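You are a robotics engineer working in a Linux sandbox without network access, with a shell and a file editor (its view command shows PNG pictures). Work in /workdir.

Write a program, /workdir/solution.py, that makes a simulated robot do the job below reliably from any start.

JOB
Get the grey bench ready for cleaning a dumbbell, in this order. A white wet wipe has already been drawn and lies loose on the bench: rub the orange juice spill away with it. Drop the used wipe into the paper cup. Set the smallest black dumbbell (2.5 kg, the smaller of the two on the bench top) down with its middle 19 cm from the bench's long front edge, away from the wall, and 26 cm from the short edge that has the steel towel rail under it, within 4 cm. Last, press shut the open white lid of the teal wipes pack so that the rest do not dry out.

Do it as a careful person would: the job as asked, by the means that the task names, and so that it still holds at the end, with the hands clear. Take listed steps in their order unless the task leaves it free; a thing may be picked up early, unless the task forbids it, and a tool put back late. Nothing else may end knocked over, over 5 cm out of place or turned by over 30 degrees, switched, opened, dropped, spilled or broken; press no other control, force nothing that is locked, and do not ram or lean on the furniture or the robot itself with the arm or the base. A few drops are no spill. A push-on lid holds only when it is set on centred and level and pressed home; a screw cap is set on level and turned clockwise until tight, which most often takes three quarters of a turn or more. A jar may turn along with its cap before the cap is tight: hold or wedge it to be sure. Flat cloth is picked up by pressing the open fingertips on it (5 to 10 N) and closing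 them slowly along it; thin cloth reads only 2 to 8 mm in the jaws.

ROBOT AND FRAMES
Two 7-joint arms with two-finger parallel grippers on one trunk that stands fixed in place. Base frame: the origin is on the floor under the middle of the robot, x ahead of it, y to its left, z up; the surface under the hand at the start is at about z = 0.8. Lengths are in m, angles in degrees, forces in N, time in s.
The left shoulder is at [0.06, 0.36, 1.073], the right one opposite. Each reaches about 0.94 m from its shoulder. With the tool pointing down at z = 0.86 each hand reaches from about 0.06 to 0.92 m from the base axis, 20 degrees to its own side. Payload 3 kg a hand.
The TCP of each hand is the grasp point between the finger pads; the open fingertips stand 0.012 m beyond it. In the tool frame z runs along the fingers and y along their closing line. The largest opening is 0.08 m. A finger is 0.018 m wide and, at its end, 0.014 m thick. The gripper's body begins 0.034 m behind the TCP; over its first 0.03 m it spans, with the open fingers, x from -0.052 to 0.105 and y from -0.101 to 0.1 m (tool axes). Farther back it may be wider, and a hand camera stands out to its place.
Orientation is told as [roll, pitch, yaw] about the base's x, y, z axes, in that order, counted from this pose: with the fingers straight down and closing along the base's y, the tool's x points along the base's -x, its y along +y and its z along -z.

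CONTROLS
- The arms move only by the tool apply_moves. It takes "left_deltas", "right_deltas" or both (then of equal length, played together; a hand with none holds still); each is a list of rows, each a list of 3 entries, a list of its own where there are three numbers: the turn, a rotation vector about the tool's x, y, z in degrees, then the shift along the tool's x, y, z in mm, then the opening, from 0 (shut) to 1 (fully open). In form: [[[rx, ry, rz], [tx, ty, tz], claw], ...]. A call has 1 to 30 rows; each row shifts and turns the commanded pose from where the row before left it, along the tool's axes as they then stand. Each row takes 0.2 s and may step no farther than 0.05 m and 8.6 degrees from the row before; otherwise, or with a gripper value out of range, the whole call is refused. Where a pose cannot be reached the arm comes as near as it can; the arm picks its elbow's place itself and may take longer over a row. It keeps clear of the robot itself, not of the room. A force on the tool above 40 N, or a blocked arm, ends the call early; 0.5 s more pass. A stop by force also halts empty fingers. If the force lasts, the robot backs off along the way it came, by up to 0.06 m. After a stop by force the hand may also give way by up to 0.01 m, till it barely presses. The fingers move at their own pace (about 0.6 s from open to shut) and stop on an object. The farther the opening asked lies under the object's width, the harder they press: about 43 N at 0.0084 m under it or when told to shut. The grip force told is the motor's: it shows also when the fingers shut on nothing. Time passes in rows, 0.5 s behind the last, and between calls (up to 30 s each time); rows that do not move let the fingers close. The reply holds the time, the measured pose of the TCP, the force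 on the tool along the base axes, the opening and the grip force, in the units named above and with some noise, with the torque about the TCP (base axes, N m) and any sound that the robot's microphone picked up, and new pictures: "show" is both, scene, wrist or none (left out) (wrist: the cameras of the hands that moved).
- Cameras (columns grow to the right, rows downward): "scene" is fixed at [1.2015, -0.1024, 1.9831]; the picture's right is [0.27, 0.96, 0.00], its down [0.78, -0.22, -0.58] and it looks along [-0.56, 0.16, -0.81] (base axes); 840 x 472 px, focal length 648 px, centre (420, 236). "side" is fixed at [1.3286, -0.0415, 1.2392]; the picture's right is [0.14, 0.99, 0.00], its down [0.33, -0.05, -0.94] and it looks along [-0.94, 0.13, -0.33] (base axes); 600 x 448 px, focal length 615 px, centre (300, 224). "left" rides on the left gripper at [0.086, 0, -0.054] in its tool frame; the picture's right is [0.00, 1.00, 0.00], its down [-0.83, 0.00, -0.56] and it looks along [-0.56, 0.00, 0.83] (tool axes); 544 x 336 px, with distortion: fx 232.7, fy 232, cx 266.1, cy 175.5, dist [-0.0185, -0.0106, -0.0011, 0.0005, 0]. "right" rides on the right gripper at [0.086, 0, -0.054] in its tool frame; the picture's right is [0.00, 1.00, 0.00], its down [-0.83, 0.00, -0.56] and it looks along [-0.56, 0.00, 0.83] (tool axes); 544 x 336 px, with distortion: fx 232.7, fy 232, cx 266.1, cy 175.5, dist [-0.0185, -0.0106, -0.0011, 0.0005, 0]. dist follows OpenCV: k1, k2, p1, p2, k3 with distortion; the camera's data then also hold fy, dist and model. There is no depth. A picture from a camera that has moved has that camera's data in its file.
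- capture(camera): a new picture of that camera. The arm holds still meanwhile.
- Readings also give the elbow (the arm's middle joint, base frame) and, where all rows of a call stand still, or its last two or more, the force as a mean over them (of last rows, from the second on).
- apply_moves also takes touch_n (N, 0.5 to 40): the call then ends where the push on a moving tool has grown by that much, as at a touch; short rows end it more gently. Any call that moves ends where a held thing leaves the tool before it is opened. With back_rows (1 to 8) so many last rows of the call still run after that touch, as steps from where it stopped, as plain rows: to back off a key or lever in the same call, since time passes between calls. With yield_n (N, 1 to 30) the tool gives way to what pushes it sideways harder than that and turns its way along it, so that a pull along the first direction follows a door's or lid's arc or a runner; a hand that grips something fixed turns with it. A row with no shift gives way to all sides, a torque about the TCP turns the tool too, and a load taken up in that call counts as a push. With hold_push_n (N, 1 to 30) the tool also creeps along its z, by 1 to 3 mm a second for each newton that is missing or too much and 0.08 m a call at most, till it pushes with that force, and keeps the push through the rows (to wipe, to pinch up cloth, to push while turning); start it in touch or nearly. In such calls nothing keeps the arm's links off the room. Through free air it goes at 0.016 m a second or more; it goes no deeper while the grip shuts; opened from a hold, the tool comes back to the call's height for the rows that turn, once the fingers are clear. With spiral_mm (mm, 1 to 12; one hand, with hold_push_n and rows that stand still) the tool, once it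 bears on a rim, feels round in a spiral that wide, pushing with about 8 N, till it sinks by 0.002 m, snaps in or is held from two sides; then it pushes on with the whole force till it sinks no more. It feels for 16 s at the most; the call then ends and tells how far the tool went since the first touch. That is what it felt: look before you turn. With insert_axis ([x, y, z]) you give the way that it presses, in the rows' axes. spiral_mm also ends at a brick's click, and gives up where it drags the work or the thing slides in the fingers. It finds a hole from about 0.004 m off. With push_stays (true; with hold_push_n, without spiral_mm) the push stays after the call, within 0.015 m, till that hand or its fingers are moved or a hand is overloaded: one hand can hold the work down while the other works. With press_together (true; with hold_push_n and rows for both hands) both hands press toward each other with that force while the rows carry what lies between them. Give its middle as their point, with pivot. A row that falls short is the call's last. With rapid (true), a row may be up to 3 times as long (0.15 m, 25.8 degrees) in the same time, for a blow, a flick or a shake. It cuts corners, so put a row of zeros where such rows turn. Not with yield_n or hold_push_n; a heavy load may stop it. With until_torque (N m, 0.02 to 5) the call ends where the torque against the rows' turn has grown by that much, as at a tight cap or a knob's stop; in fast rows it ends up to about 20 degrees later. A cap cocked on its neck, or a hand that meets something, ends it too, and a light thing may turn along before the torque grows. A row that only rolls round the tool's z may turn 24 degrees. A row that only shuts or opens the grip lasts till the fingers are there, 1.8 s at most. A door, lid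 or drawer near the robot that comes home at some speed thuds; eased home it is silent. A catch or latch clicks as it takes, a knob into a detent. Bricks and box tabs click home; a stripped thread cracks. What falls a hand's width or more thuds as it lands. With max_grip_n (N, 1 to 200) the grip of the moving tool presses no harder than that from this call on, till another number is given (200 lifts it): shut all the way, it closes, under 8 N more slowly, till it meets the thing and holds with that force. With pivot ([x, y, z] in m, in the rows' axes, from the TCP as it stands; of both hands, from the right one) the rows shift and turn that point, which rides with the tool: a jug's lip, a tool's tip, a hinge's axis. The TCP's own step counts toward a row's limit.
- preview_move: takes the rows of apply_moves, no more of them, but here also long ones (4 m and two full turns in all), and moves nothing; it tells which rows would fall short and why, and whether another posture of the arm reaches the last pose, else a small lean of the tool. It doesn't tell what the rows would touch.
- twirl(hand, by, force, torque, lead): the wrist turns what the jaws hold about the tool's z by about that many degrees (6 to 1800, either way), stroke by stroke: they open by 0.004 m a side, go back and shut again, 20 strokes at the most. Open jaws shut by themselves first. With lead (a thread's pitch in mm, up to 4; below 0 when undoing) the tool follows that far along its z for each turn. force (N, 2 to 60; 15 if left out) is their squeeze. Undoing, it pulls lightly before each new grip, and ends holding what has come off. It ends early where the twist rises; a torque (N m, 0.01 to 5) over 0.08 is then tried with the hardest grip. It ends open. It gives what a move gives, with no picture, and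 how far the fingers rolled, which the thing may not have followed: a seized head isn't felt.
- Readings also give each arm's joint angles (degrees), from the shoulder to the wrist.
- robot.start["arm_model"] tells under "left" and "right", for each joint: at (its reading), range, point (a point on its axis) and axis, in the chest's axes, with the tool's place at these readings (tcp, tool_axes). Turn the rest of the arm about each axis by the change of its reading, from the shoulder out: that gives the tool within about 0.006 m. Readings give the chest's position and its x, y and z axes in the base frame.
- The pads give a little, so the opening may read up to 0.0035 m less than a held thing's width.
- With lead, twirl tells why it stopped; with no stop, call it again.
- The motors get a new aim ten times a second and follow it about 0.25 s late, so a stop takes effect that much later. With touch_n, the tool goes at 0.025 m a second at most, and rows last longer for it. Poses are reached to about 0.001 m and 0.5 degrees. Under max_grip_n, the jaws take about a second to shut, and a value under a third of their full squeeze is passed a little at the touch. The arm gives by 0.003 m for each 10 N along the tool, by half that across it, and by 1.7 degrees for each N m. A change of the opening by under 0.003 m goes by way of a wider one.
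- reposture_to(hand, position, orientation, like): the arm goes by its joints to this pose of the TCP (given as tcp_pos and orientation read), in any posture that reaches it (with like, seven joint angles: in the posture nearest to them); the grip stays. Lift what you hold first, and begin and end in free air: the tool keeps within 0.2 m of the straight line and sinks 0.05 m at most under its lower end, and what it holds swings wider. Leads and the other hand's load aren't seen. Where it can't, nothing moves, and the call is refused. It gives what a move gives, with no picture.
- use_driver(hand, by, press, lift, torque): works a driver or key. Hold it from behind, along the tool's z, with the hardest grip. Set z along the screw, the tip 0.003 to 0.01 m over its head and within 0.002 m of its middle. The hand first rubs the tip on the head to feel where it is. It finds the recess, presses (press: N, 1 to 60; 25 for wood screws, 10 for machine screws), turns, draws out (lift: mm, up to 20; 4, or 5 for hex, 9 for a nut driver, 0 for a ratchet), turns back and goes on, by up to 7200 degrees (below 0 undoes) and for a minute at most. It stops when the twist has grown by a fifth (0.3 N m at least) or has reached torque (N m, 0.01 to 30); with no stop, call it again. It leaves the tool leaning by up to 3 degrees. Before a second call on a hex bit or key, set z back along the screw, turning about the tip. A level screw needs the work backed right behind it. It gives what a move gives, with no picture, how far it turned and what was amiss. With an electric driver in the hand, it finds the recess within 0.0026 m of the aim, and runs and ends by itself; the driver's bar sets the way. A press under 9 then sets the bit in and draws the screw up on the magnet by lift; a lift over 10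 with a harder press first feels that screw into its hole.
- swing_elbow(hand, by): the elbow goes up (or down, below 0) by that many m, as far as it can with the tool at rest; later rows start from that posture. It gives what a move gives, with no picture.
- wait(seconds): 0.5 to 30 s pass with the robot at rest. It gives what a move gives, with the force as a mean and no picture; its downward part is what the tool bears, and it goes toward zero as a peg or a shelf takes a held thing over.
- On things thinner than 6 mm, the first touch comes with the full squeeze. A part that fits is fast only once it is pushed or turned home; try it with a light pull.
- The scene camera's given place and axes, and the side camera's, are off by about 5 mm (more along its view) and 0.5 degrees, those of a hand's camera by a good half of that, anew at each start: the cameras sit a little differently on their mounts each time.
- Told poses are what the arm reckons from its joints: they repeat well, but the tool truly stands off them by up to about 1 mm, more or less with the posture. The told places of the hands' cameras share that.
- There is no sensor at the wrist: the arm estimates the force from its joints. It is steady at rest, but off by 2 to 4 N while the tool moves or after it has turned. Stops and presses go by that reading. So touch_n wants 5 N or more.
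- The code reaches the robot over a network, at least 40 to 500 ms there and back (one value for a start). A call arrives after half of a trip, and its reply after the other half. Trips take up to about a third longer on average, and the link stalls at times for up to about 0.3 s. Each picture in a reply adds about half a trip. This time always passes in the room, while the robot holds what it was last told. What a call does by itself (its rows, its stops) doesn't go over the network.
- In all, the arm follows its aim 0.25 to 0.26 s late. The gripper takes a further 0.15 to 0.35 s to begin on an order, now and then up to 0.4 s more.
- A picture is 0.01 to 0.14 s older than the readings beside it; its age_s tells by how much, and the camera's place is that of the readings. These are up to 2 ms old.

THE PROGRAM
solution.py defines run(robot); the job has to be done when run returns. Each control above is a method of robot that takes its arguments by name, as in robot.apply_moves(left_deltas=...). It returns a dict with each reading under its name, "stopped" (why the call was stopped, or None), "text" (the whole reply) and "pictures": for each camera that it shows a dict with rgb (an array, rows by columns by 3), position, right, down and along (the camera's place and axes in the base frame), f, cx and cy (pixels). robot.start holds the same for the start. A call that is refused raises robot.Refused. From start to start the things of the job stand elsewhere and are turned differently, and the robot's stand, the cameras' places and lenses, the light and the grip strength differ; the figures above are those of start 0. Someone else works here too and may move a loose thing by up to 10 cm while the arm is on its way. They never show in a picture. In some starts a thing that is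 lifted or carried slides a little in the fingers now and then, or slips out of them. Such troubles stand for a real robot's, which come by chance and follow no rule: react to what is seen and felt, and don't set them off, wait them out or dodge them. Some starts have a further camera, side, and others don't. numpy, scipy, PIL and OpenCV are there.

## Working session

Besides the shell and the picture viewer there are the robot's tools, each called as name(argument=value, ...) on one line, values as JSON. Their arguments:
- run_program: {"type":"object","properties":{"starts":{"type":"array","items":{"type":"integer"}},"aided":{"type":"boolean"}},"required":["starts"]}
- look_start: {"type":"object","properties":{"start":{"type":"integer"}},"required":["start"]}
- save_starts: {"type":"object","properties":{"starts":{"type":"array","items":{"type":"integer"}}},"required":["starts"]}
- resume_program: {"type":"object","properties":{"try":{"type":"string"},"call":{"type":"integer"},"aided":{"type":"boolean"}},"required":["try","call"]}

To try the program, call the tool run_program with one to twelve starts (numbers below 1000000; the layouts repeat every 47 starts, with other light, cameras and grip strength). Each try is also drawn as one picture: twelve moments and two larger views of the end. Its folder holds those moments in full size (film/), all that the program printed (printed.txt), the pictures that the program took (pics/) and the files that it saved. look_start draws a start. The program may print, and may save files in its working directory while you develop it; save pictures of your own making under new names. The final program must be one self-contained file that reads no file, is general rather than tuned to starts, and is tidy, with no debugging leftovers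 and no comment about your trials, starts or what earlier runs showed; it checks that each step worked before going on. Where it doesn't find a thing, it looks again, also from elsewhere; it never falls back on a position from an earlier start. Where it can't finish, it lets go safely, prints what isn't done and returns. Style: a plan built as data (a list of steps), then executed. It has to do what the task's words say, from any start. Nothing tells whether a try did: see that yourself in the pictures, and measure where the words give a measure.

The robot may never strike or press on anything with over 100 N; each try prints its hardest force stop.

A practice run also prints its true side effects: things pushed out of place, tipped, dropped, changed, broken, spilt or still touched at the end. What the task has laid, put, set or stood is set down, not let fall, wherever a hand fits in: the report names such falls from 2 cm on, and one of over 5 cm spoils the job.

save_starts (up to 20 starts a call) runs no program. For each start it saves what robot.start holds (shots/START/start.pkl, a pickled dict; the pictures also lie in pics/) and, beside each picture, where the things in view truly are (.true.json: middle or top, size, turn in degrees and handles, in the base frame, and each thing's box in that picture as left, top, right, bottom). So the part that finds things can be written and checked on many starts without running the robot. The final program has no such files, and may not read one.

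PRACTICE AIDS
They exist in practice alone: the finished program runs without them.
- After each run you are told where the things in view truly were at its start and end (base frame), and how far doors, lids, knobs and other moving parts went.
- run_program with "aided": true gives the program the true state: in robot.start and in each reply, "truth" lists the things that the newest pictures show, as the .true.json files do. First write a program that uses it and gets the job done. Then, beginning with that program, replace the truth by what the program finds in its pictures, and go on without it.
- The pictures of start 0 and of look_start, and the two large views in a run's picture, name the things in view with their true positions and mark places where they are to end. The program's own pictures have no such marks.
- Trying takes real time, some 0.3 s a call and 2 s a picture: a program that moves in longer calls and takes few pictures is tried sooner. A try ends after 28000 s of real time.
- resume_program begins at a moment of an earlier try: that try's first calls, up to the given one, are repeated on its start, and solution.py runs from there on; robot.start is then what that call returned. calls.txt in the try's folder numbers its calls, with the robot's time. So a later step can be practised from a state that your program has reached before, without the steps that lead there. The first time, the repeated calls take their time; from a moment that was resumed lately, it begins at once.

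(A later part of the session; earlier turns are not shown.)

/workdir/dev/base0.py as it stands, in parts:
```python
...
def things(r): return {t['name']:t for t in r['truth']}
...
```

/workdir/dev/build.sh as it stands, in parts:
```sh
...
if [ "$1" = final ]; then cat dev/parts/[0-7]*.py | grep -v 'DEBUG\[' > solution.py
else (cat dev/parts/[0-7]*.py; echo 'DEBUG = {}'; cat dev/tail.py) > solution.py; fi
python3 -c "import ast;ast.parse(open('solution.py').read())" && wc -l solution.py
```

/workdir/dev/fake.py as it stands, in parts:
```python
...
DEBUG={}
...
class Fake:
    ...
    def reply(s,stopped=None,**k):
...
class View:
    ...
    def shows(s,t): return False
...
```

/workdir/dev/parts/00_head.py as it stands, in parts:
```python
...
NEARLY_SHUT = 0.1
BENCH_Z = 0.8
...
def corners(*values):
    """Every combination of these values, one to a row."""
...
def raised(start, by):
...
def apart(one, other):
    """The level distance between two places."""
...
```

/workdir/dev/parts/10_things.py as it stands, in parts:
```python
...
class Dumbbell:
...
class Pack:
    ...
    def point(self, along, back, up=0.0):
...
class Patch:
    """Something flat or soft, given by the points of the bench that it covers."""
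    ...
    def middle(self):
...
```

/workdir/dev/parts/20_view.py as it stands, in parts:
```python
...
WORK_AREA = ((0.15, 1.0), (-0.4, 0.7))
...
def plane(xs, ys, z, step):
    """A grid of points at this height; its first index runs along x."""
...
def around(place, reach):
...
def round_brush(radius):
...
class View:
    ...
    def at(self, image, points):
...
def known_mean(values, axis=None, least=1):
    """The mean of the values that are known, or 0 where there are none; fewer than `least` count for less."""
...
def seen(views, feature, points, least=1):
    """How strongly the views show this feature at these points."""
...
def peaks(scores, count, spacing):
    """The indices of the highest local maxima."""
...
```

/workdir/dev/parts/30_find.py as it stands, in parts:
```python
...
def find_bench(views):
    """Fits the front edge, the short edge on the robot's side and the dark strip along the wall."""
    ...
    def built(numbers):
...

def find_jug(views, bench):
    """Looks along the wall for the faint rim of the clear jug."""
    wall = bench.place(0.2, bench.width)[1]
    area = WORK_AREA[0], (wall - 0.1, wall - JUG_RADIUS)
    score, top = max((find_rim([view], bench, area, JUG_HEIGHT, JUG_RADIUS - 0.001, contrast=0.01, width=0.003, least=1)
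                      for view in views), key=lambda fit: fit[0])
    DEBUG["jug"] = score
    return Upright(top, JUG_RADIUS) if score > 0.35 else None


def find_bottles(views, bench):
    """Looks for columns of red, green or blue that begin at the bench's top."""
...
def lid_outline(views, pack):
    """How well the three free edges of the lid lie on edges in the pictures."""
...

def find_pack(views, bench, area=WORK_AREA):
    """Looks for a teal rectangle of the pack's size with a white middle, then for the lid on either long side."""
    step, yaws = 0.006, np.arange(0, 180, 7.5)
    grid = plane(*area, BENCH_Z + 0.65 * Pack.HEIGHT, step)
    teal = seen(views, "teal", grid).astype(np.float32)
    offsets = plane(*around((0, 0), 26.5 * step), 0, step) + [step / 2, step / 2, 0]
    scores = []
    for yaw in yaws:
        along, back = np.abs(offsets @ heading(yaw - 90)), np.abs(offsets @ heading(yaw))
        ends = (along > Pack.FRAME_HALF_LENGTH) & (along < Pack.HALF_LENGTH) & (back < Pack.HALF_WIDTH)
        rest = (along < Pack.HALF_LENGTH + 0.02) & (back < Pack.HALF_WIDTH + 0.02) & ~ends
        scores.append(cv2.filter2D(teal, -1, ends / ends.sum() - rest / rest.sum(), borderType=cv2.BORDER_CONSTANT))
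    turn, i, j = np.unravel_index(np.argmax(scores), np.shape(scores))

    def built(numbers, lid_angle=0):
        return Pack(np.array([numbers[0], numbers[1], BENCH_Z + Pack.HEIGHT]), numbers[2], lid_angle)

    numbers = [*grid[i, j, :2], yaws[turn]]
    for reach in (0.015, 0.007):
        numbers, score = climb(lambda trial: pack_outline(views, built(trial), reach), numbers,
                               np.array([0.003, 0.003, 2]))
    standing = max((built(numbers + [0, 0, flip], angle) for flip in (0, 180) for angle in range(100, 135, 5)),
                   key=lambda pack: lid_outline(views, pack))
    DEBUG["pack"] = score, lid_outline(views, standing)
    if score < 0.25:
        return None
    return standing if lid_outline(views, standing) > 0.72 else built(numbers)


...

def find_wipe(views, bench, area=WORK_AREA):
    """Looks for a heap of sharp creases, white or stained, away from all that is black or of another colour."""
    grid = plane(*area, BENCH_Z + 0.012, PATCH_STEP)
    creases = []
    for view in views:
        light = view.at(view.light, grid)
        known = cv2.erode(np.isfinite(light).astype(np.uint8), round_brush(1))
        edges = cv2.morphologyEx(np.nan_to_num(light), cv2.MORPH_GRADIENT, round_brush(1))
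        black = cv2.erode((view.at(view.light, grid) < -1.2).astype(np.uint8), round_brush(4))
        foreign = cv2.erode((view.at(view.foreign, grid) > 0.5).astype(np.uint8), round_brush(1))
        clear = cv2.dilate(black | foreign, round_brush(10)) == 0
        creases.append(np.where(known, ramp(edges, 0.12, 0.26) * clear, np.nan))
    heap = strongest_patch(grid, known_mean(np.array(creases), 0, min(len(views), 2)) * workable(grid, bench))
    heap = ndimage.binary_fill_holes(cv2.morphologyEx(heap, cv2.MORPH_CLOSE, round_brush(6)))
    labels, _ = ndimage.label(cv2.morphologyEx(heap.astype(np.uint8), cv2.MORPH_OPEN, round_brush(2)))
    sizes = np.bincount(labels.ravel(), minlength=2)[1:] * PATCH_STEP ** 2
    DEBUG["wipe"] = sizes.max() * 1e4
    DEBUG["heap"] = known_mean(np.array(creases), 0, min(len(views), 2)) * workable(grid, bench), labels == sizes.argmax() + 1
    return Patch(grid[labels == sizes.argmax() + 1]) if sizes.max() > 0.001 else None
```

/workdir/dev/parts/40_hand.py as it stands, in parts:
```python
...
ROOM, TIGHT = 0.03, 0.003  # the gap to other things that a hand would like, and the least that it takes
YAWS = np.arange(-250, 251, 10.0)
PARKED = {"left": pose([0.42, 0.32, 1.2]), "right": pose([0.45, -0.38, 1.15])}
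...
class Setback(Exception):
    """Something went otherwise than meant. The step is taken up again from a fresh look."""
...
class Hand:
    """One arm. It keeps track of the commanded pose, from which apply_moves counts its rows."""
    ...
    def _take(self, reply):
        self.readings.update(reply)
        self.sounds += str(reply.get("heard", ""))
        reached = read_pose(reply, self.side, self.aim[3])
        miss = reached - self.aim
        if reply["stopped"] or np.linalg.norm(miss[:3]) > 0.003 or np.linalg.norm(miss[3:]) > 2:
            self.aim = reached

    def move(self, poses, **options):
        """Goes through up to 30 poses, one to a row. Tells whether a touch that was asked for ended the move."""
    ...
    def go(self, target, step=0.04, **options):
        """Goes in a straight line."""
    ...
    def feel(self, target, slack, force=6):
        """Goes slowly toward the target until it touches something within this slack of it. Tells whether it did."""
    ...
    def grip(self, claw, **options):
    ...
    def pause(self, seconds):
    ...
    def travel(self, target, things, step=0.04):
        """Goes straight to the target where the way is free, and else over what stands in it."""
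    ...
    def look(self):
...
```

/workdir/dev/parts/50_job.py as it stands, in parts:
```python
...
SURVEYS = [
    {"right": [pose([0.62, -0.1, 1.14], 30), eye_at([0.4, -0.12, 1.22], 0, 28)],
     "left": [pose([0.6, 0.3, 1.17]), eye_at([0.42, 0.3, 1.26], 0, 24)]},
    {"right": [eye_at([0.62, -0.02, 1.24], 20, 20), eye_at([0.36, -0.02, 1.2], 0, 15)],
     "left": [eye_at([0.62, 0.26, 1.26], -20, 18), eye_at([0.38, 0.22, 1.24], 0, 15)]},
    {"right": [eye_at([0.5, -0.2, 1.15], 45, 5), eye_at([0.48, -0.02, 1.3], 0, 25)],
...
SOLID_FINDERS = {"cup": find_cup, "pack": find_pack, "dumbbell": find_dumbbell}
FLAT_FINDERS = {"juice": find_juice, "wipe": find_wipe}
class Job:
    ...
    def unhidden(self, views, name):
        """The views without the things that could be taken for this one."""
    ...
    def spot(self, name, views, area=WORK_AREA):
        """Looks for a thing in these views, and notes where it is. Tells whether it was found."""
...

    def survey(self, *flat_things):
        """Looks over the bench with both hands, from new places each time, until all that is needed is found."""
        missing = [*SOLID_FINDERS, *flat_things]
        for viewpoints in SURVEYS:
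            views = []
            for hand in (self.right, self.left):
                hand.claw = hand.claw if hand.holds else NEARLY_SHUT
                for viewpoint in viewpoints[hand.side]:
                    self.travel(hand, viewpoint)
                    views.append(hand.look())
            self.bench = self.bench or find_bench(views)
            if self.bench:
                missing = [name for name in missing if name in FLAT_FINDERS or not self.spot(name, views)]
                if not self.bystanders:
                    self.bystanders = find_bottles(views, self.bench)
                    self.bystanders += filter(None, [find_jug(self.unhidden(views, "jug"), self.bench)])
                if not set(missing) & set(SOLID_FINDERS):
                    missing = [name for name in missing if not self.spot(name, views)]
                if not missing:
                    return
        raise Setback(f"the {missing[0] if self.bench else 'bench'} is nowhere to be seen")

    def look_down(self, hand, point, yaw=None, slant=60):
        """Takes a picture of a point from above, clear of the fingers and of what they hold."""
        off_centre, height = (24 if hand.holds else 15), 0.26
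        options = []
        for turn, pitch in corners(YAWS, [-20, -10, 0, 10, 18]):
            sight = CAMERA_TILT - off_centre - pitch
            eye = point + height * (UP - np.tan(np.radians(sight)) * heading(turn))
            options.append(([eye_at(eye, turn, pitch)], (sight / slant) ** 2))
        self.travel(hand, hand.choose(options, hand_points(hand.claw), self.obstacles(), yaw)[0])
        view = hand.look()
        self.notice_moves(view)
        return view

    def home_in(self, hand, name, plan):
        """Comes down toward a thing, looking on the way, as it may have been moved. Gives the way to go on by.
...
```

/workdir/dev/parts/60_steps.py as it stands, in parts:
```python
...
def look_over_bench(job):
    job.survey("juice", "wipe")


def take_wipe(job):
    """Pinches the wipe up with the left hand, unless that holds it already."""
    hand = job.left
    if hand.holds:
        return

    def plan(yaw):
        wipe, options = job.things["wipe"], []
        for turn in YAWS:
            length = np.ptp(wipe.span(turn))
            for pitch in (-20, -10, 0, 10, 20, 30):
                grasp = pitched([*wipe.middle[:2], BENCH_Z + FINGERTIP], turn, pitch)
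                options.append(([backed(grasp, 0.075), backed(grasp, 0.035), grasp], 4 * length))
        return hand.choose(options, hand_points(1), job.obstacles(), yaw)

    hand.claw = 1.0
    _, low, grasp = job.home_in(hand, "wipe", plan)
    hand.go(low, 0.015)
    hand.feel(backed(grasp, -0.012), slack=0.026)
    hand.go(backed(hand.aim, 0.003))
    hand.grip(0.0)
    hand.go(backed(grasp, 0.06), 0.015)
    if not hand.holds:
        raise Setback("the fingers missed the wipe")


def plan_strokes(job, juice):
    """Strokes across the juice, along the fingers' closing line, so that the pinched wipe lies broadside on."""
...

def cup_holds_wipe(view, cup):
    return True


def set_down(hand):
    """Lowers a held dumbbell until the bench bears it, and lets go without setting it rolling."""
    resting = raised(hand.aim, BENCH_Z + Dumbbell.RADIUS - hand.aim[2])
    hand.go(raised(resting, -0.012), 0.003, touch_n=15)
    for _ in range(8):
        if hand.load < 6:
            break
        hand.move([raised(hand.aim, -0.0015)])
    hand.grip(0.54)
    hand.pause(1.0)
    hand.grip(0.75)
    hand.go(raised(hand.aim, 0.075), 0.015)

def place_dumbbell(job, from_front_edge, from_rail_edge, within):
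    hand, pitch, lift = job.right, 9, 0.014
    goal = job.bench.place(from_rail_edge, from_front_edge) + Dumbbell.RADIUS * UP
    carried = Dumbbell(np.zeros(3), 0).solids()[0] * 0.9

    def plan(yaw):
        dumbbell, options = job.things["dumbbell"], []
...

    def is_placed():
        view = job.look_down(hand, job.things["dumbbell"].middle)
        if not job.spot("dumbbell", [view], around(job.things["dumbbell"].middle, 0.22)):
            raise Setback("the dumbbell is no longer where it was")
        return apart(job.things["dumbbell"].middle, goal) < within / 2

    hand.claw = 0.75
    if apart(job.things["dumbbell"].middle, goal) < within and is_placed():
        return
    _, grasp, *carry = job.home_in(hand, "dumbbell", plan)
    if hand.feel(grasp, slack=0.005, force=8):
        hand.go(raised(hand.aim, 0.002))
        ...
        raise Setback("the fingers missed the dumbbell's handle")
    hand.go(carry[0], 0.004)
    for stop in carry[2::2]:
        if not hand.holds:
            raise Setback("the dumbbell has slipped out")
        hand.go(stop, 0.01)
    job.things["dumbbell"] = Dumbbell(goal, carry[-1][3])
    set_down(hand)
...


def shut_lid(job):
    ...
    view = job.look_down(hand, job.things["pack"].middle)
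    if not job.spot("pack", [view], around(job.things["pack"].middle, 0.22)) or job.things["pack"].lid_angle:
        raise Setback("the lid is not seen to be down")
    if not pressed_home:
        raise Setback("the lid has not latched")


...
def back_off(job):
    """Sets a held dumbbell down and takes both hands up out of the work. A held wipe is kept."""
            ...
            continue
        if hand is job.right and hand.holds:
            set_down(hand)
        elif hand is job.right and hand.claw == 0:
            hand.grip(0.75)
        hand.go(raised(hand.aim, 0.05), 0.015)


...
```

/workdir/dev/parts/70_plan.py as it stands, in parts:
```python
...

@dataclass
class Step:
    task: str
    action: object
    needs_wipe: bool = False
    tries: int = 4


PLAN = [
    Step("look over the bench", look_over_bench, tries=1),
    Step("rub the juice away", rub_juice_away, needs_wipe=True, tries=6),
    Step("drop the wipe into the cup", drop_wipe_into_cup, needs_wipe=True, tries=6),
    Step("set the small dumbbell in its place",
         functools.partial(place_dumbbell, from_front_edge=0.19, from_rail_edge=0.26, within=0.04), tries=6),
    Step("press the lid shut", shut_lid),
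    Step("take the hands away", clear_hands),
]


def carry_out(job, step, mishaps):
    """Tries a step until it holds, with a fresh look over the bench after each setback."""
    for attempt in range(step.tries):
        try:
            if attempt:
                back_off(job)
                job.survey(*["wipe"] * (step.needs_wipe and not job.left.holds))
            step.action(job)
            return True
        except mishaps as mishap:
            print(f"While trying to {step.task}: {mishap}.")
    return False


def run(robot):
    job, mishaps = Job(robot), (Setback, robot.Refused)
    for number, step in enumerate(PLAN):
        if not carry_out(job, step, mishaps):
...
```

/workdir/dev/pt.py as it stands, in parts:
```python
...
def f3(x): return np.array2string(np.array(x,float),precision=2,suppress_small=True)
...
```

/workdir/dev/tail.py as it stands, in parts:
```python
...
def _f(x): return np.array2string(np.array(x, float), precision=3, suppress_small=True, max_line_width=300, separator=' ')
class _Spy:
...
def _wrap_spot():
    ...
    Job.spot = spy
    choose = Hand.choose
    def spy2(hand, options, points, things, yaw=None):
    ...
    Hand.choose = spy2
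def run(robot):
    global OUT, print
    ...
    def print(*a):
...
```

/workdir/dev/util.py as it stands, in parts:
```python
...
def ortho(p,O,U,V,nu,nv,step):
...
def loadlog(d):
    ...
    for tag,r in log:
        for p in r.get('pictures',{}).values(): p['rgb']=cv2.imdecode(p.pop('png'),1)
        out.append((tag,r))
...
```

View /workdir/view/a.png

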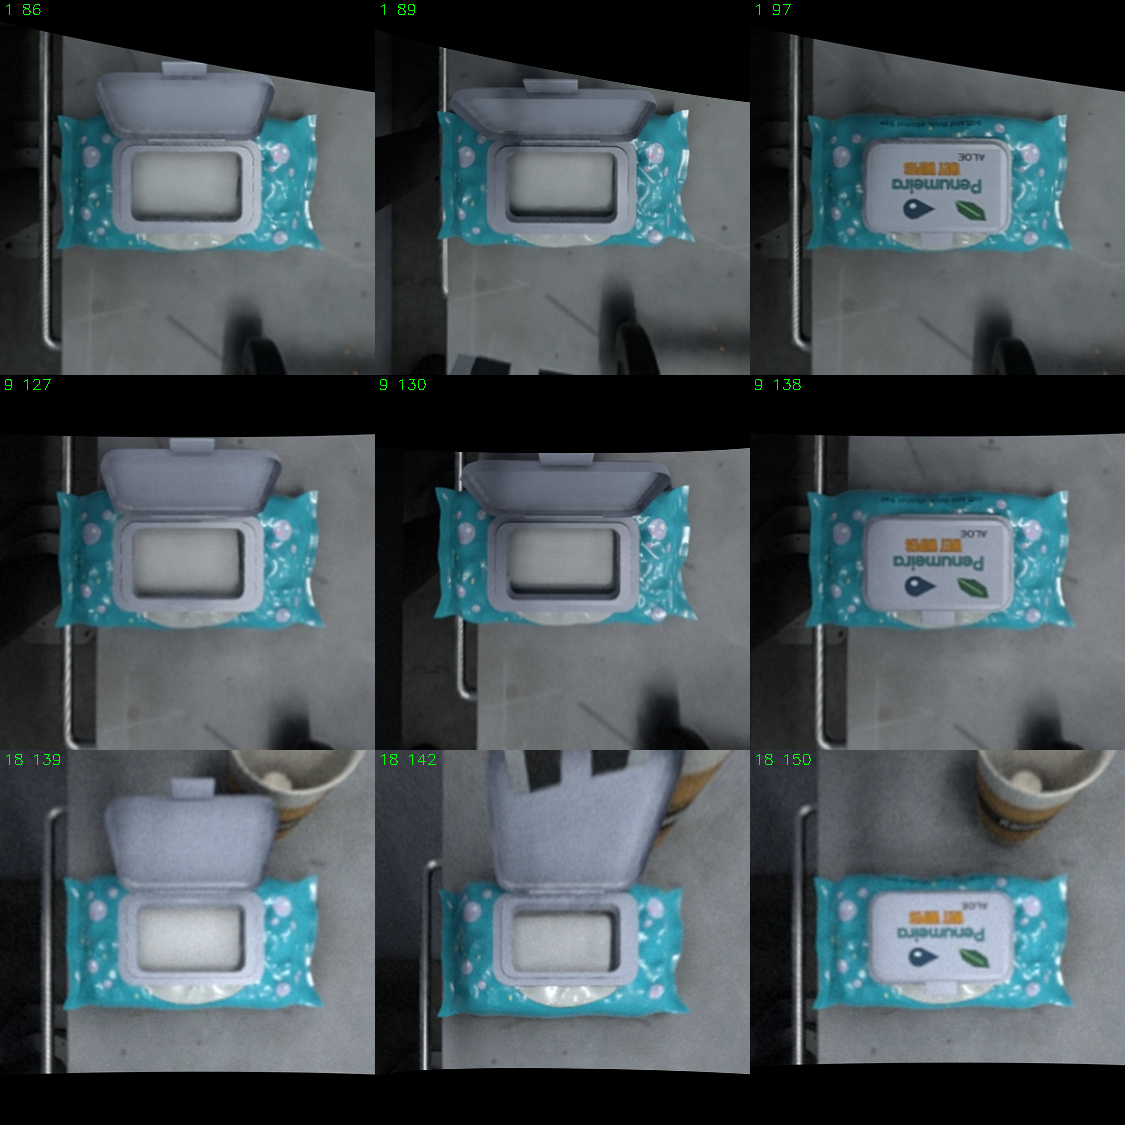

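```bash
cd /workdir; python3 - <<'E'
import sys; sys.path.insert(0,'dev')
from util import *
rows=[]
for s in (1,9,18):
    log=loadlog(f'runs/009_start{s}'); L=dict(log)
    tr=open(f'runs/009_start{s}/trace.txt').read().split('\n')
    caps=[(int(tr[i].split()[0]),tr[i+1]) for i in range(len(tr)-1) if 'capture' in tr[i] and 'spot juice' in tr[i+1]]
    print(caps)
    c0=np.array([float(v) for v in caps[0][1].split('[')[1].split(']')[0].split()])
    ims=[]
    for c,_ in (caps+caps[-1:])[:3]:
        p=L[c]['pictures']['left']
        im=ortho(p,np.array([*c0,0.8])+[-0.1,0.1,0],[1,0,0],[0,-1,0],400,400,0.0005)
        cv2.putText(im,f'{s} {c}',(3,14),0,.5,(0,255,0),1); ims.append(im)
    rows.append(np.hstack(ims))
    print([t for t in L[caps[-1][0]]['truth'] if 'juice' in t['name'] or 'spill' in t['name']], [t['name'] for t in L[caps[-1][0]]['truth']])
cv2.imwrite('view/a.png',np.vstack(rows))
E
```

```text
[(25, '   spot juice [ 0.629 -0.053] score=27.08'), (34, '   spot juice None score=0.')]
[] ['drawn wet wipe', 'paper cup', 'short two and a half kilo dumbbell', 'cleaning bench top', 'rack wipes pack lid', 'wet wipe', 'wipes pack']
[(25, '   spot juice [ 0.579 -0.049] score=27.56'), (35, '   spot juice [ 0.601 -0.051] score=0.64'), (44, '   spot juice None score=0.')]
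[] ['drawn wet wipe', 'paper cup', 'short two and a half kilo dumbbell', 'rack wipes pack lid', 'wet wipe', 'wipes pack', 'left bench drawer']
[(25, '   spot juice [0.582 0.047] score=25.84'), (34, '   spot juice None score=0.')]
[] ['drawn wet wipe', 'paper cup', 'short two and a half kilo dumbbell', 'cleaning bench top', 'rack wipes pack lid', 'left bench drawer', 'wet wipe', 'wipes pack']
```

View /workdir/view/a.png

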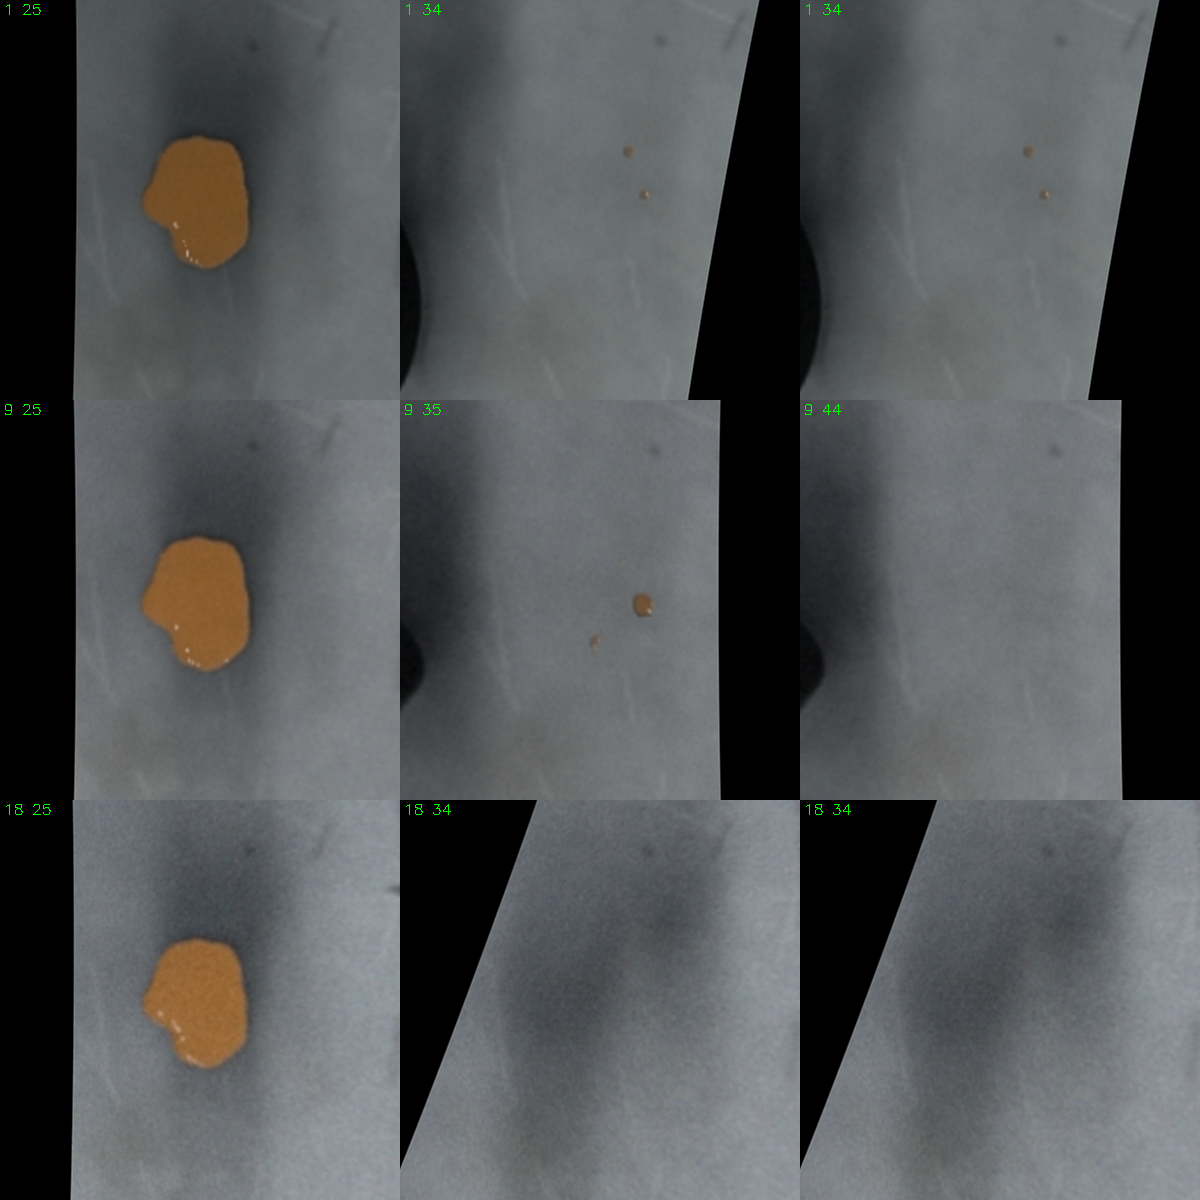

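```bash
cd /workdir; cat > dev/t6.py <<'E'
exec(open('dev/pt.py').read())
for d in sorted(glob.glob('runs/009_*')+glob.glob('runs/01*')):
    log=loadlog(d); L=dict(log)
    tr=open(d+'/trace.txt').read().split('\n')
    first=next(r for t,r in log if 'left' in r['pictures']); g=View(first,'left').grey
    caps=[(int(tr[i].split()[0]),tr[i+1]) for i in range(len(tr)-1) if 'capture' in tr[i] and 'spot juice' in tr[i+1]]
    c0=np.array([float(v) for v in caps[0][1].split('[')[1].split(']')[0].split()])
    for c,_ in caps[1:]:
        v=View(L[c],'left',g)
        grid=plane(*around(c0,0.045),BENCH_Z,0.001)
        b=v.at(v.blue,grid); w=np.nanmedian(b)-b
        pk=peaks(np.nan_to_num(w),5,7)
        print(d,c,np.isfinite(b).mean(),np.nanstd(w).round(3),[(round(float(w[p]),2),p[0]-45,p[1]-45) for p in pk])
    for c,r in log[-3:]:
        T={t['name']:t for t in r['truth']}
        if 'left' not in r['pictures'] or 'wipes pack' not in T: continue
        v=View(r,'left',g); pack=Pack(np.array([*T['wipes pack']['centre'][:2],0.85]),90,0)
        pts=pack.point(*corners(np.linspace(-.04,.04,41),np.linspace(-.024,.024,25)).T,0.004)
        b=v.at(v.blue,pts)
        print('   lid',c,f3([known_mean(v.at(getattr(v,f),pts)) for f in ('orange','foreign','teal')]),np.ptp(np.nanpercentile(b,[2,98])).round(2))
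E
python3 dev/t6.py | sed 's/np.int64//g'
```

```text
runs/009_start1 34 1.0 0.014 [(0.24, (14), (25)), (0.19, (22), (3)), (0.02, (42), (-27)), (0.02, (-20), (-44)), (0.02, (41), (-33))]
   lid 86 [0. 0. 0.] 0.11
   lid 89 [0. 0. 0.] 0.16
   lid 97 [0.09 0.09 0.04] 1.23
runs/009_start18 34 1.0 0.014 [(0.04, (27), (-39)), (0.04, (41), (-36)), (0.04, (-25), (-40)), (0.04, (26), (-12)), (0.04, (35), (-24))]
   lid 139 [0. 0. 0.] 0.09
   lid 142 [0. 0. 0.] 0.13
   lid 150 [0.08 0.05 0.02] 1.04
runs/009_start9 35 1.0 0.043 [(0.56, (22), (-2)), (0.19, (-3), (-20)), (0.05, (11), (19)), (0.02, (27), (27)), (0.02, (37), (-38))]
runs/009_start9 44 1.0 0.008 [(0.03, (14), (2)), (0.02, (36), (-16)), (0.02, (-18), (-45)), (0.02, (38), (-30)), (0.02, (19), (-27))]
   lid 127 [0. 0. 0.] 0.08
   lid 130 [0. 0. 0.] 0.16
   lid 138 [0.08 0.07 0.04] 1.21
```

```bash
cd /workdir; python3 - <<'E'
import re
def sub(path, old, new):
    s=open(path).read(); assert s.count(old)==1,(path,old,s.count(old)); open(path,'w').write(s.replace(old,new))
F='dev/parts/30_find.py'
sub(F,'''def find_jug(views, bench):''','''def cup_holds_wipe(view, cup):
    """The bottom of an empty cup is smooth and of one colour; a wipe on it shows creases and stains."""
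    grid = plane(*around(cup.middle, 0.03), BENCH_Z + 0.012, 0.001)
    at_rim = view.place + (grid - view.place) * (view.place - cup.middle)[2] / (view.place - grid[0, 0])[2]
    light, blue = view.at(cv2.GaussianBlur(view.light, (0, 0), 0.7), grid), view.at(view.blue, grid)
    bottom = ((np.linalg.norm((grid - cup.middle)[..., :2], axis=-1) < 0.024) & np.isfinite(light)
              & (np.linalg.norm(at_rim - cup.middle, axis=-1) < cup.radius - 0.008))
    if bottom.sum() < 300:
        return False
    creases = cv2.morphologyEx(np.nan_to_num(light, nan=np.nanmean(light)), cv2.MORPH_GRADIENT, round_brush(2))
    DEBUG["held"] = np.percentile(creases[bottom], 85), np.ptp(np.percentile(blue[bottom], [5, 95]))
    return np.percentile(creases[bottom], 85) / 0.2 + np.ptp(np.percentile(blue[bottom], [5, 95])) / 0.08 > 1.8


def find_jug(views, bench):''')
sub(F,'''def find_pack(views, bench, area=WORK_AREA):''','''def shows_label(views, pack):
    """The coloured label on the lid's outside lies over the white frame only when the lid is down."""
    points = pack.point(*corners(np.linspace(-0.04, 0.04, 41), np.linspace(-0.024, 0.024, 25)).T, 0.004)
    return np.ptp(np.percentile(seen(views, "blue", points), [2, 98])) > 0.5


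def find_pack(views, bench, area=WORK_AREA):''')
sub(F,'''    return standing if lid_outline(views, standing) > 0.72 else built(numbers)''',
'''    return built(numbers) if shows_label(views, standing) or lid_outline(views, standing) < 0.6 else standing''')
sub(F,'''def find_wipe(views, bench, area=WORK_AREA):''','''def find_drops(view, spill):
    """Looks from near by for all that is left of the spill: spots, however small, that are yellower than the bench."""
    grid = plane(*around(spill.middle, 0.055), BENCH_Z, 0.001)
    blue = view.at(view.blue, grid)
    wet = np.nanmedian(blue) - blue > 0.11
    DEBUG["drops"] = wet.sum(), np.nanmax(np.nanmedian(blue) - blue), np.isfinite(blue).mean()
    return Patch(grid[wet]) if wet.sum() > 2 else None


def find_wipe(views, bench, area=WORK_AREA):''')

H='dev/parts/40_hand.py'
sub(H,'''        miss = reached - self.aim
        if reply["stopped"] or np.linalg.norm(miss[:3]) > 0.003 or np.linalg.norm(miss[3:]) > 2:''',
'''        miss = reached - self.aim
        give = 0.003 + 0.0004 * self.load * (self.load > BEARING)
        if reply["stopped"] or np.linalg.norm(miss[:3]) > give or np.linalg.norm(miss[3:]) > 2:''')
sub(H,'''YAWS = np''','''BEARING = 12  # a load over this is more than the error of its reading
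YAWS = np''')

J='dev/parts/50_job.py'
s=open(J).read()
a=s.index('    def survey(self'); b=s.index('    def look_down')
s=s[:a]+'''    def survey(self, needed):
        """Looks over the bench with both hands, from new places each time, until the needed things are found.

        Gives those that were not.
        """
        unseen = [*SOLID_FINDERS, *(name for name in FLAT_FINDERS if name in needed)]
        for viewpoints in SURVEYS:
            views = []
            for hand in (self.right, self.left):
                hand.claw = hand.claw if hand.holds else NEARLY_SHUT
                for viewpoint in viewpoints[hand.side]:
                    self.travel(hand, viewpoint)
                    views.append(hand.look())
            self.bench = self.bench or find_bench(views)
            if not self.bench:
                continue
            unseen = [name for name in unseen if name in FLAT_FINDERS or not self.spot(name, views)]
            if not self.bystanders:
                self.bystanders = find_bottles(views, self.bench)
                self.bystanders += filter(None, [find_jug(self.unhidden(views, "jug"), self.bench)])
            if all(name in self.things for name in SOLID_FINDERS):
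                unseen = [name for name in unseen if name in SOLID_FINDERS or not self.spot(name, views)]
            if not set(unseen) & set(needed):
                break
        return [name for name in unseen if name in needed]

'''+s[b:]
open(J,'w').write(s)

S='dev/parts/60_steps.py'
sub(S,'''    job.survey("juice", "wipe")
''','''    missing = job.survey([*SOLID_FINDERS, *FLAT_FINDERS])
    if missing:
        raise Setback(f"the {missing[0] if job.bench else 'bench'} is nowhere to be seen")
''')
sub(S,'''    hand = job.left
    spill = job.things["juice"]
    for rubs in itertools.count():
        take_wipe(job)
        view = job.look_down(hand, spill.middle)
        if not hand.holds:
            raise Setback("the wipe has slipped out")
        if not job.spot("juice", [view], around(spill.middle, 0.06)) and job.wipe_is_used:
            return
        if rubs == 4:
            raise Setback("some juice is left")
        hover, *loop = plan_strokes(job, job.things["juice"])
''','''    """Rubs wherever juice shows, until none does."""
    hand, spill = job.left, job.things["juice"]
    for rubs in itertools.count():
        take_wipe(job)
        view, = job.unhidden([job.look_down(hand, spill.middle, slant=40)], "juice")
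        if not hand.holds:
            raise Setback("the wipe has slipped out")
        if not view.shows(spill):
            raise Setback("the spill is hidden")
        juice = find_drops(view, spill)
        if job.wipe_is_used and (not juice or rubs >= 4 and len(juice.points) < 30):
            return
        if rubs == 5:
            raise Setback("some juice is left")
        hover, *loop = plan_strokes(job, juice or spill)
''')
s=open(S).read()
a=s.index('    take_wipe(job)\n    hover, _, inside'); b=s.index('def place_dumbbell')
s=s[:a]+'''    def is_inside():
        view = job.look_down(hand, job.things["cup"].middle, slant=25)
        job.spot("cup", [view], around(job.things["cup"].middle, 0.12))
        return cup_holds_wipe(view, job.things["cup"])

    if not hand.holds and is_inside():
        return
    take_wipe(job)
    hover, _, inside = job.home_in(hand, "cup", plan)
    hand.feel(inside, slack=0.025)
    hand.grip(0.33)
    hand.pause(1.0)
    hand.go(hover, 0.01)
    if not is_inside():
        raise Setback("the wipe is not seen in the cup")


def set_down(hand):
    """Lowers the dumbbell, if it still hangs in the hand, until the bench bears it. Lets go without setting it rolling."""
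    if hand.load > BEARING:
        hand.go(raised(hand.aim, BENCH_Z + Dumbbell.RADIUS - 0.012 - hand.aim[2]), 0.003, touch_n=15)
        for _ in range(8):
            if hand.load < 6:
                break
            hand.move([raised(hand.aim, -0.0015)])
    hand.grip(0.54)
    hand.pause(1.0)
    hand.grip(0.75)
    hand.go(raised(hand.aim, 0.075), 0.015)


'''+s[b:]
open(S,'w').write(s)
sub(S,'''    def is_placed():
        view = job.look_down(hand, job.things["dumbbell"].middle)
        if not job.spot("dumbbell", [view], around(job.things["dumbbell"].middle, 0.22)):
            raise Setback("the dumbbell is no longer where it was")
        return apart(job.things["dumbbell"].middle, goal) < within / 2

    hand.claw = 0.75
    if apart(job.things["dumbbell"].middle, goal) < within and is_placed():
        return
''','''    def is_placed():
        view = job.look_down(hand, job.things["dumbbell"].middle)
        if not job.spot("dumbbell", [view], around(job.things["dumbbell"].middle, 0.22)):
            raise Setback("the dumbbell is no longer where it was")
        return apart(job.things["dumbbell"].middle, goal) < within / 2

    hand.claw = 0.75
    if job.dumbbell_is_lifted and apart(job.things["dumbbell"].middle, goal) < within and is_placed():
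        return
''')
sub(S,'''    hand.go(carry[0], 0.004)
    for stop in carry[2::2]:
        if not hand.holds:
            raise Setback("the dumbbell has slipped out")
        hand.go(stop, 0.01)
''','''    for stop, step in zip(carry[::2], (0.004, 0.01, 0.01)):
        hand.go(stop, step)
        if not hand.holds:
            raise Setback("the dumbbell has slipped out")
''')
sub(S,'job.dumbbell_is_lifted and ','')
sub(S,'''    if not job.spot("pack", [view], around(job.things["pack"].middle, 0.22)) or job.things["pack"].lid_angle:
''','''    job.spot("pack", [view], around(job.things["pack"].middle, 0.22))
    if not shows_label([view], job.things["pack"]):
''')
sub(S,'''        if hand is job.right and hand.holds:
            set_down(hand)
        elif hand is job.right and hand.claw == 0:
            hand.grip(0.75)
        hand.go(raised(hand.aim, 0.05), 0.015)
''','''        if hand is job.right and hand.claw == 0:
            set_down(hand)
        hand.go(raised(hand.aim, 0.05), 0.015)
''')
P='dev/parts/70_plan.py'
s=open(P).read()
a=s.index('@dataclass'); b=s.index('def run(robot)')
s=s[:a]+'''@dataclass
class Step:
    task: str
    action: object
    needs: tuple = ()  # what to look for anew after a setback
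    tries: int = 6


PLACE_DUMBBELL = functools.partial(place_dumbbell, from_front_edge=0.19, from_rail_edge=0.26, within=0.04)
PLAN = [
    Step("look over the bench", look_over_bench, tries=2),
    Step("rub the juice away", rub_juice_away, ("wipe",)),
    Step("drop the wipe into the cup", drop_wipe_into_cup, ("wipe", "cup")),
    Step("set the small dumbbell in its place", PLACE_DUMBBELL, ("dumbbell",), tries=10),
    Step("press the lid shut", shut_lid, ("pack",)),
    Step("see that the dumbbell has stayed in its place", PLACE_DUMBBELL, ("dumbbell",)),
    Step("take the hands away", clear_hands),
]


def carry_out(job, step, mishaps):
    """Tries a step until it holds, with a fresh look over the bench after each setback."""
    for attempt in range(step.tries):
        try:
            if attempt:
                back_off(job)
            if attempt and step.needs:
                job.survey([name for name in step.needs if name != "wipe" or not job.left.holds])
            step.action(job)
            return True
        except mishaps as mishap:
            print(f"While trying to {step.task}: {mishap}.")
    return False


'''+s[b:]
open(P,'w').write(s)

T='dev/tail.py'
sub(T,'''    choose = Hand.choose''','''    for fname, key in (('find_drops', 'drops'), ('cup_holds_wipe', 'held')):
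        def wrap(f=globals()[fname], key=key):
            def g(*a):
                r = f(*a); OUT.write(f"   {key} {_f(r.middle[:2]) if isinstance(r, Patch) else r} {_f(DEBUG.get(key, 0))}\\n"); return r
            return g
        globals()[fname] = wrap()
    choose = Hand.choose''')
E
cat dev/fake.py; cat dev/t3.py
```

```text
"""Offline dry run: kinematic fake robot, finders replaced by truth. usage: fake.py start..."""
import sys,time,glob; sys.path.insert(0,'dev')
import util,numpy as np
src=''.join(open(f).read() for f in sorted(glob.glob('dev/parts/[0-7]*.py')))
DEBUG={}
exec(src)
class Refused(Exception): pass
class Fake:
    Refused=Refused
    def __init__(s,k,shift=None):
        st=util.start(k);T=util.truth(k);s.pics=st['pictures']
        b=T['cleaning bench top']['top'];o=np.array([b[0]-.7,b[1]-.38,.8]);s.bench=Bench(o,0.,.76)
        g=lambda n,d:(np.array(T[n]['centre']),T[n].get('yaw',0)) if n in T else d
        c,y=g('short two and a half kilo dumbbell',(o+[.1,.14,.054],90));s.W={'dumbbell':Dumbbell(c,y+90)}
        c,y=g('paper cup',None);s.W['cup']=Upright(np.r_[c[:2],.912],CUP_RADIUS)
        c,y=g('wipes pack',(np.array(T['rack wipes pack lid']['centre'])-[0,.06,0] if 'rack wipes pack lid' in T else o+[.1,.4,0],0));s.W['pack']=Pack(np.r_[c[:2],.85],90.,120)
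        G=plane((-.05,.05),(-.055,.055),0,.002).reshape(-1,3)
        s.W['wipe']=Patch(G[(G[:,0]/.044)**2+(G[:,1]/.053)**2<1]+o+[.38,.243,.012])
        s.W['juice']=Patch(G[(G[:,0]/.026)**2+(G[:,1]/.032)**2<1]+o+[.259,.188,0])
        s.by=[Upright(o+[.4,.69,.27],.05),Upright(o+[.56,.66,.27],.05)];s.jug=Upright(o+[.105,.681,.145],.059)
        if shift: shift(s)
        s.P={h:np.array(st[h+'_tcp_pos']) for h in SHOULDERS};s.R={h:util.toolR(st[h+'_orientation']) for h in SHOULDERS}
        s.w={h:.08 for h in SHOULDERS};s.held={h:None for h in SHOULDERS};s.t=0;s.calls=0;s.shots=0;s.start=s.reply();s.worst={}
    def reply(s,stopped=None,**k):
        r={'stopped':stopped,'time':s.t,'text':'',**k}
        for h in SHOULDERS:
            r[h+'_tcp_pos']=s.P[h].tolist();r[h+'_orientation']=Rotation.from_matrix(s.R[h]@DOWN).as_euler('xyz',degrees=True).tolist()
            r[h+'_width']=s.w[h];r[h+'_contact_force']=[0,0,0];r[h+'_elbow']=(SHOULDERS[h]+[0,0,.3]).tolist()
        return r
    def apply_moves(s,left_deltas=None,right_deltas=None,touch_n=None,hold_push_n=None,**k):
        h='left' if left_deltas else 'right';rows=left_deltas or right_deltas;s.calls+=1;s.t+=.5;extra={}
        if len(rows)>30: raise Refused('rows')
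        for rv,tr,claw in rows:
            if np.linalg.norm(rv)>8.6 or np.linalg.norm(tr)>50: raise Refused('long row %s %s'%(rv,tr))
        for rv,tr,claw in rows:
            s.t+=max(.2,np.linalg.norm(tr)/25 if touch_n else 0)
            s.P[h]=s.P[h]+s.R[h]@np.array(tr)/1000;s.R[h]=s.R[h]@Rotation.from_rotvec(rv,degrees=True).as_matrix()
            if claw==0 and not s.held[h]:
                for n,w in(('wipe',.003),('dumbbell',.034)):
                    if np.linalg.norm(s.W[n].middle-s.P[h])<.02: s.held[h]=n;s.w[h]=w
            if claw>0: s.held[h]=None
            if not s.held[h]: s.w[h]=claw*.08
            if s.held[h]=='dumbbell': s.W['dumbbell']=Dumbbell(s.P[h].copy(),np.degrees(np.arctan2(s.R[h][1,0],s.R[h][0,0])))
            if hold_push_n: s.W['juice']=None
            pts=s.P[h]+hand_points(s.w[h]/.08)@s.R[h].T
            for n,th in [*[(n,s.W[n]) for n in('cup','pack','dumbbell')],('jug',s.jug),('bottle',s.by[0]),('spray',s.by[1]),('wall',s.bench)]:
                d=th.distance(pts).min()
                if apart(s.P[h],getattr(th,'middle',np.zeros(2)))>(.12 if n=='pack' else .02): s.worst[n]=min(s.worst.get(n,1),d)
            floor=.853 if s.held[h]=='dumbbell' else .866 if apart(s.P[h],s.W['pack'].middle)<.04 else .813
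            if touch_n and s.P[h][2]<floor:
                s.P[h][2]=floor
                if floor==.866: s.W['pack'].lid_angle=0;extra={'heard':'click'}
                return s.reply('the force on the tool changed by as much as was asked',**extra)
        return s.reply()
    def wait(s,seconds): s.t+=seconds;return s.reply()
    def capture(s,camera): s.shots+=1;return {'pictures':s.pics}
    def preview_move(s,**k): return {'text':'every row is in reach'}
class View:
    grey=1
    def __init__(s,*a): pass
    def hide(s,p): pass
    def without(s,t): return s
    def shows(s,t): return False
def dry(k,shift=None,verbose=True):
    global find_bench,find_bottles,find_jug,print,cup_holds_wipe
    F=Fake(k,shift);out=[]
    find_bench=lambda v:F.bench;find_bottles=lambda v,b:list(F.by);find_jug=lambda v,b:F.jug;cup_holds_wipe=lambda *a:True
    for D in(SOLID_FINDERS,FLAT_FINDERS):
        for n in D: D[n]=lambda v,b,a,n=n:copy.copy(F.W[n])
    ch=_choose
    def spy(hand,options,points,things,yaw=None):
        way=ch(hand,options,points,things,yaw);nm=sys._getframe(1).f_code.co_qualname.split('.')[0]
        if nm!='Job':
            line='%s[%.0f %.0f %.0f g%.0f]'%(nm[:6],*way[0][3:],1000*gaps(way,points,things).min())
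            if line not in out: out.append(line)
        return way
    Hand.choose=spy
    import builtins
    print=lambda *a:out.append('!'+' '.join(a)) if a[0]!='Done:' else None
    t=time.process_time();run(F);print=builtins.print
    if verbose: print(k,'t=%.0f calls=%d shots=%d cpu=%.0f'%(F.t,F.calls,F.shots,time.process_time()-t),*out,{n:round(d*1000) for n,d in F.worst.items() if d<.02})
    return F,out
_choose=Hand.choose
if __name__=='__main__':
    for k in sys.argv[1:]: dry(int(k))
exec(open('dev/pt.py').read())
from mont import mont
ims=[]
for d in sorted(glob.glob('runs/007_*')):
    log=loadlog(d);T=alltruth(log);g={};V=views_of(log,SURVEY,g)
    B=timed(find_bench,V);o=B.corner
    C=find_cup(V,B);P=find_pack(V,B);D=find_dumbbell(V,B);bt=find_bottles(V,B);J=find_jug([v.without([C,P,D]+bt) for v in V],B)
    print(d,'jug',J and mm((J.middle-T['measuring jug']['centre'])[:2]),f3(DEBUG['jug']),'pack',f3(DEBUG['pack']),P.yaw.round(),P.lid_angle,'bottles',[(mm((b.middle-o)[:2]),round(b.radius,3)) for b in bt],f3(DEBUG["bottles"]))
    things=[C,J,P,D]+bt
    ju=timed(find_juice,[v.without(things) for v in V],B);print('   juice',mm(ju.middle-o),mm(ju.span(0)),mm(ju.span(90)),f3(DEBUG['juice']),DEBUG['t'])
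    t=T['drawn wet wipe']
    for nm,vs,area in(('survey',V,WORK_AREA),('high',views_of(log,[('wipe high','left')],g),around(t['centre'],0.16)),('low',views_of(log,[('wipe low','left')],g),around(t['centre'],0.16))):
        W=timed(find_wipe,[v.without(things+[ju]) for v in vs],B,area);print('   wipe',nm,W and (mm((W.middle-t['centre'])[:2]),mm(W.span(0)),mm(W.span(90))),f3(DEBUG['wipe']),DEBUG['t'])
        e,m=DEBUG['heap'];im=(np.dstack([e,e,np.maximum(e,m*0.6)])*255).astype(np.uint8);ims.append(cv2.resize(im,(int(im.shape[1]*240/im.shape[0]),240),interpolation=cv2.INTER_AREA))
mont(ims,'view/a.png',6,0.85)
```

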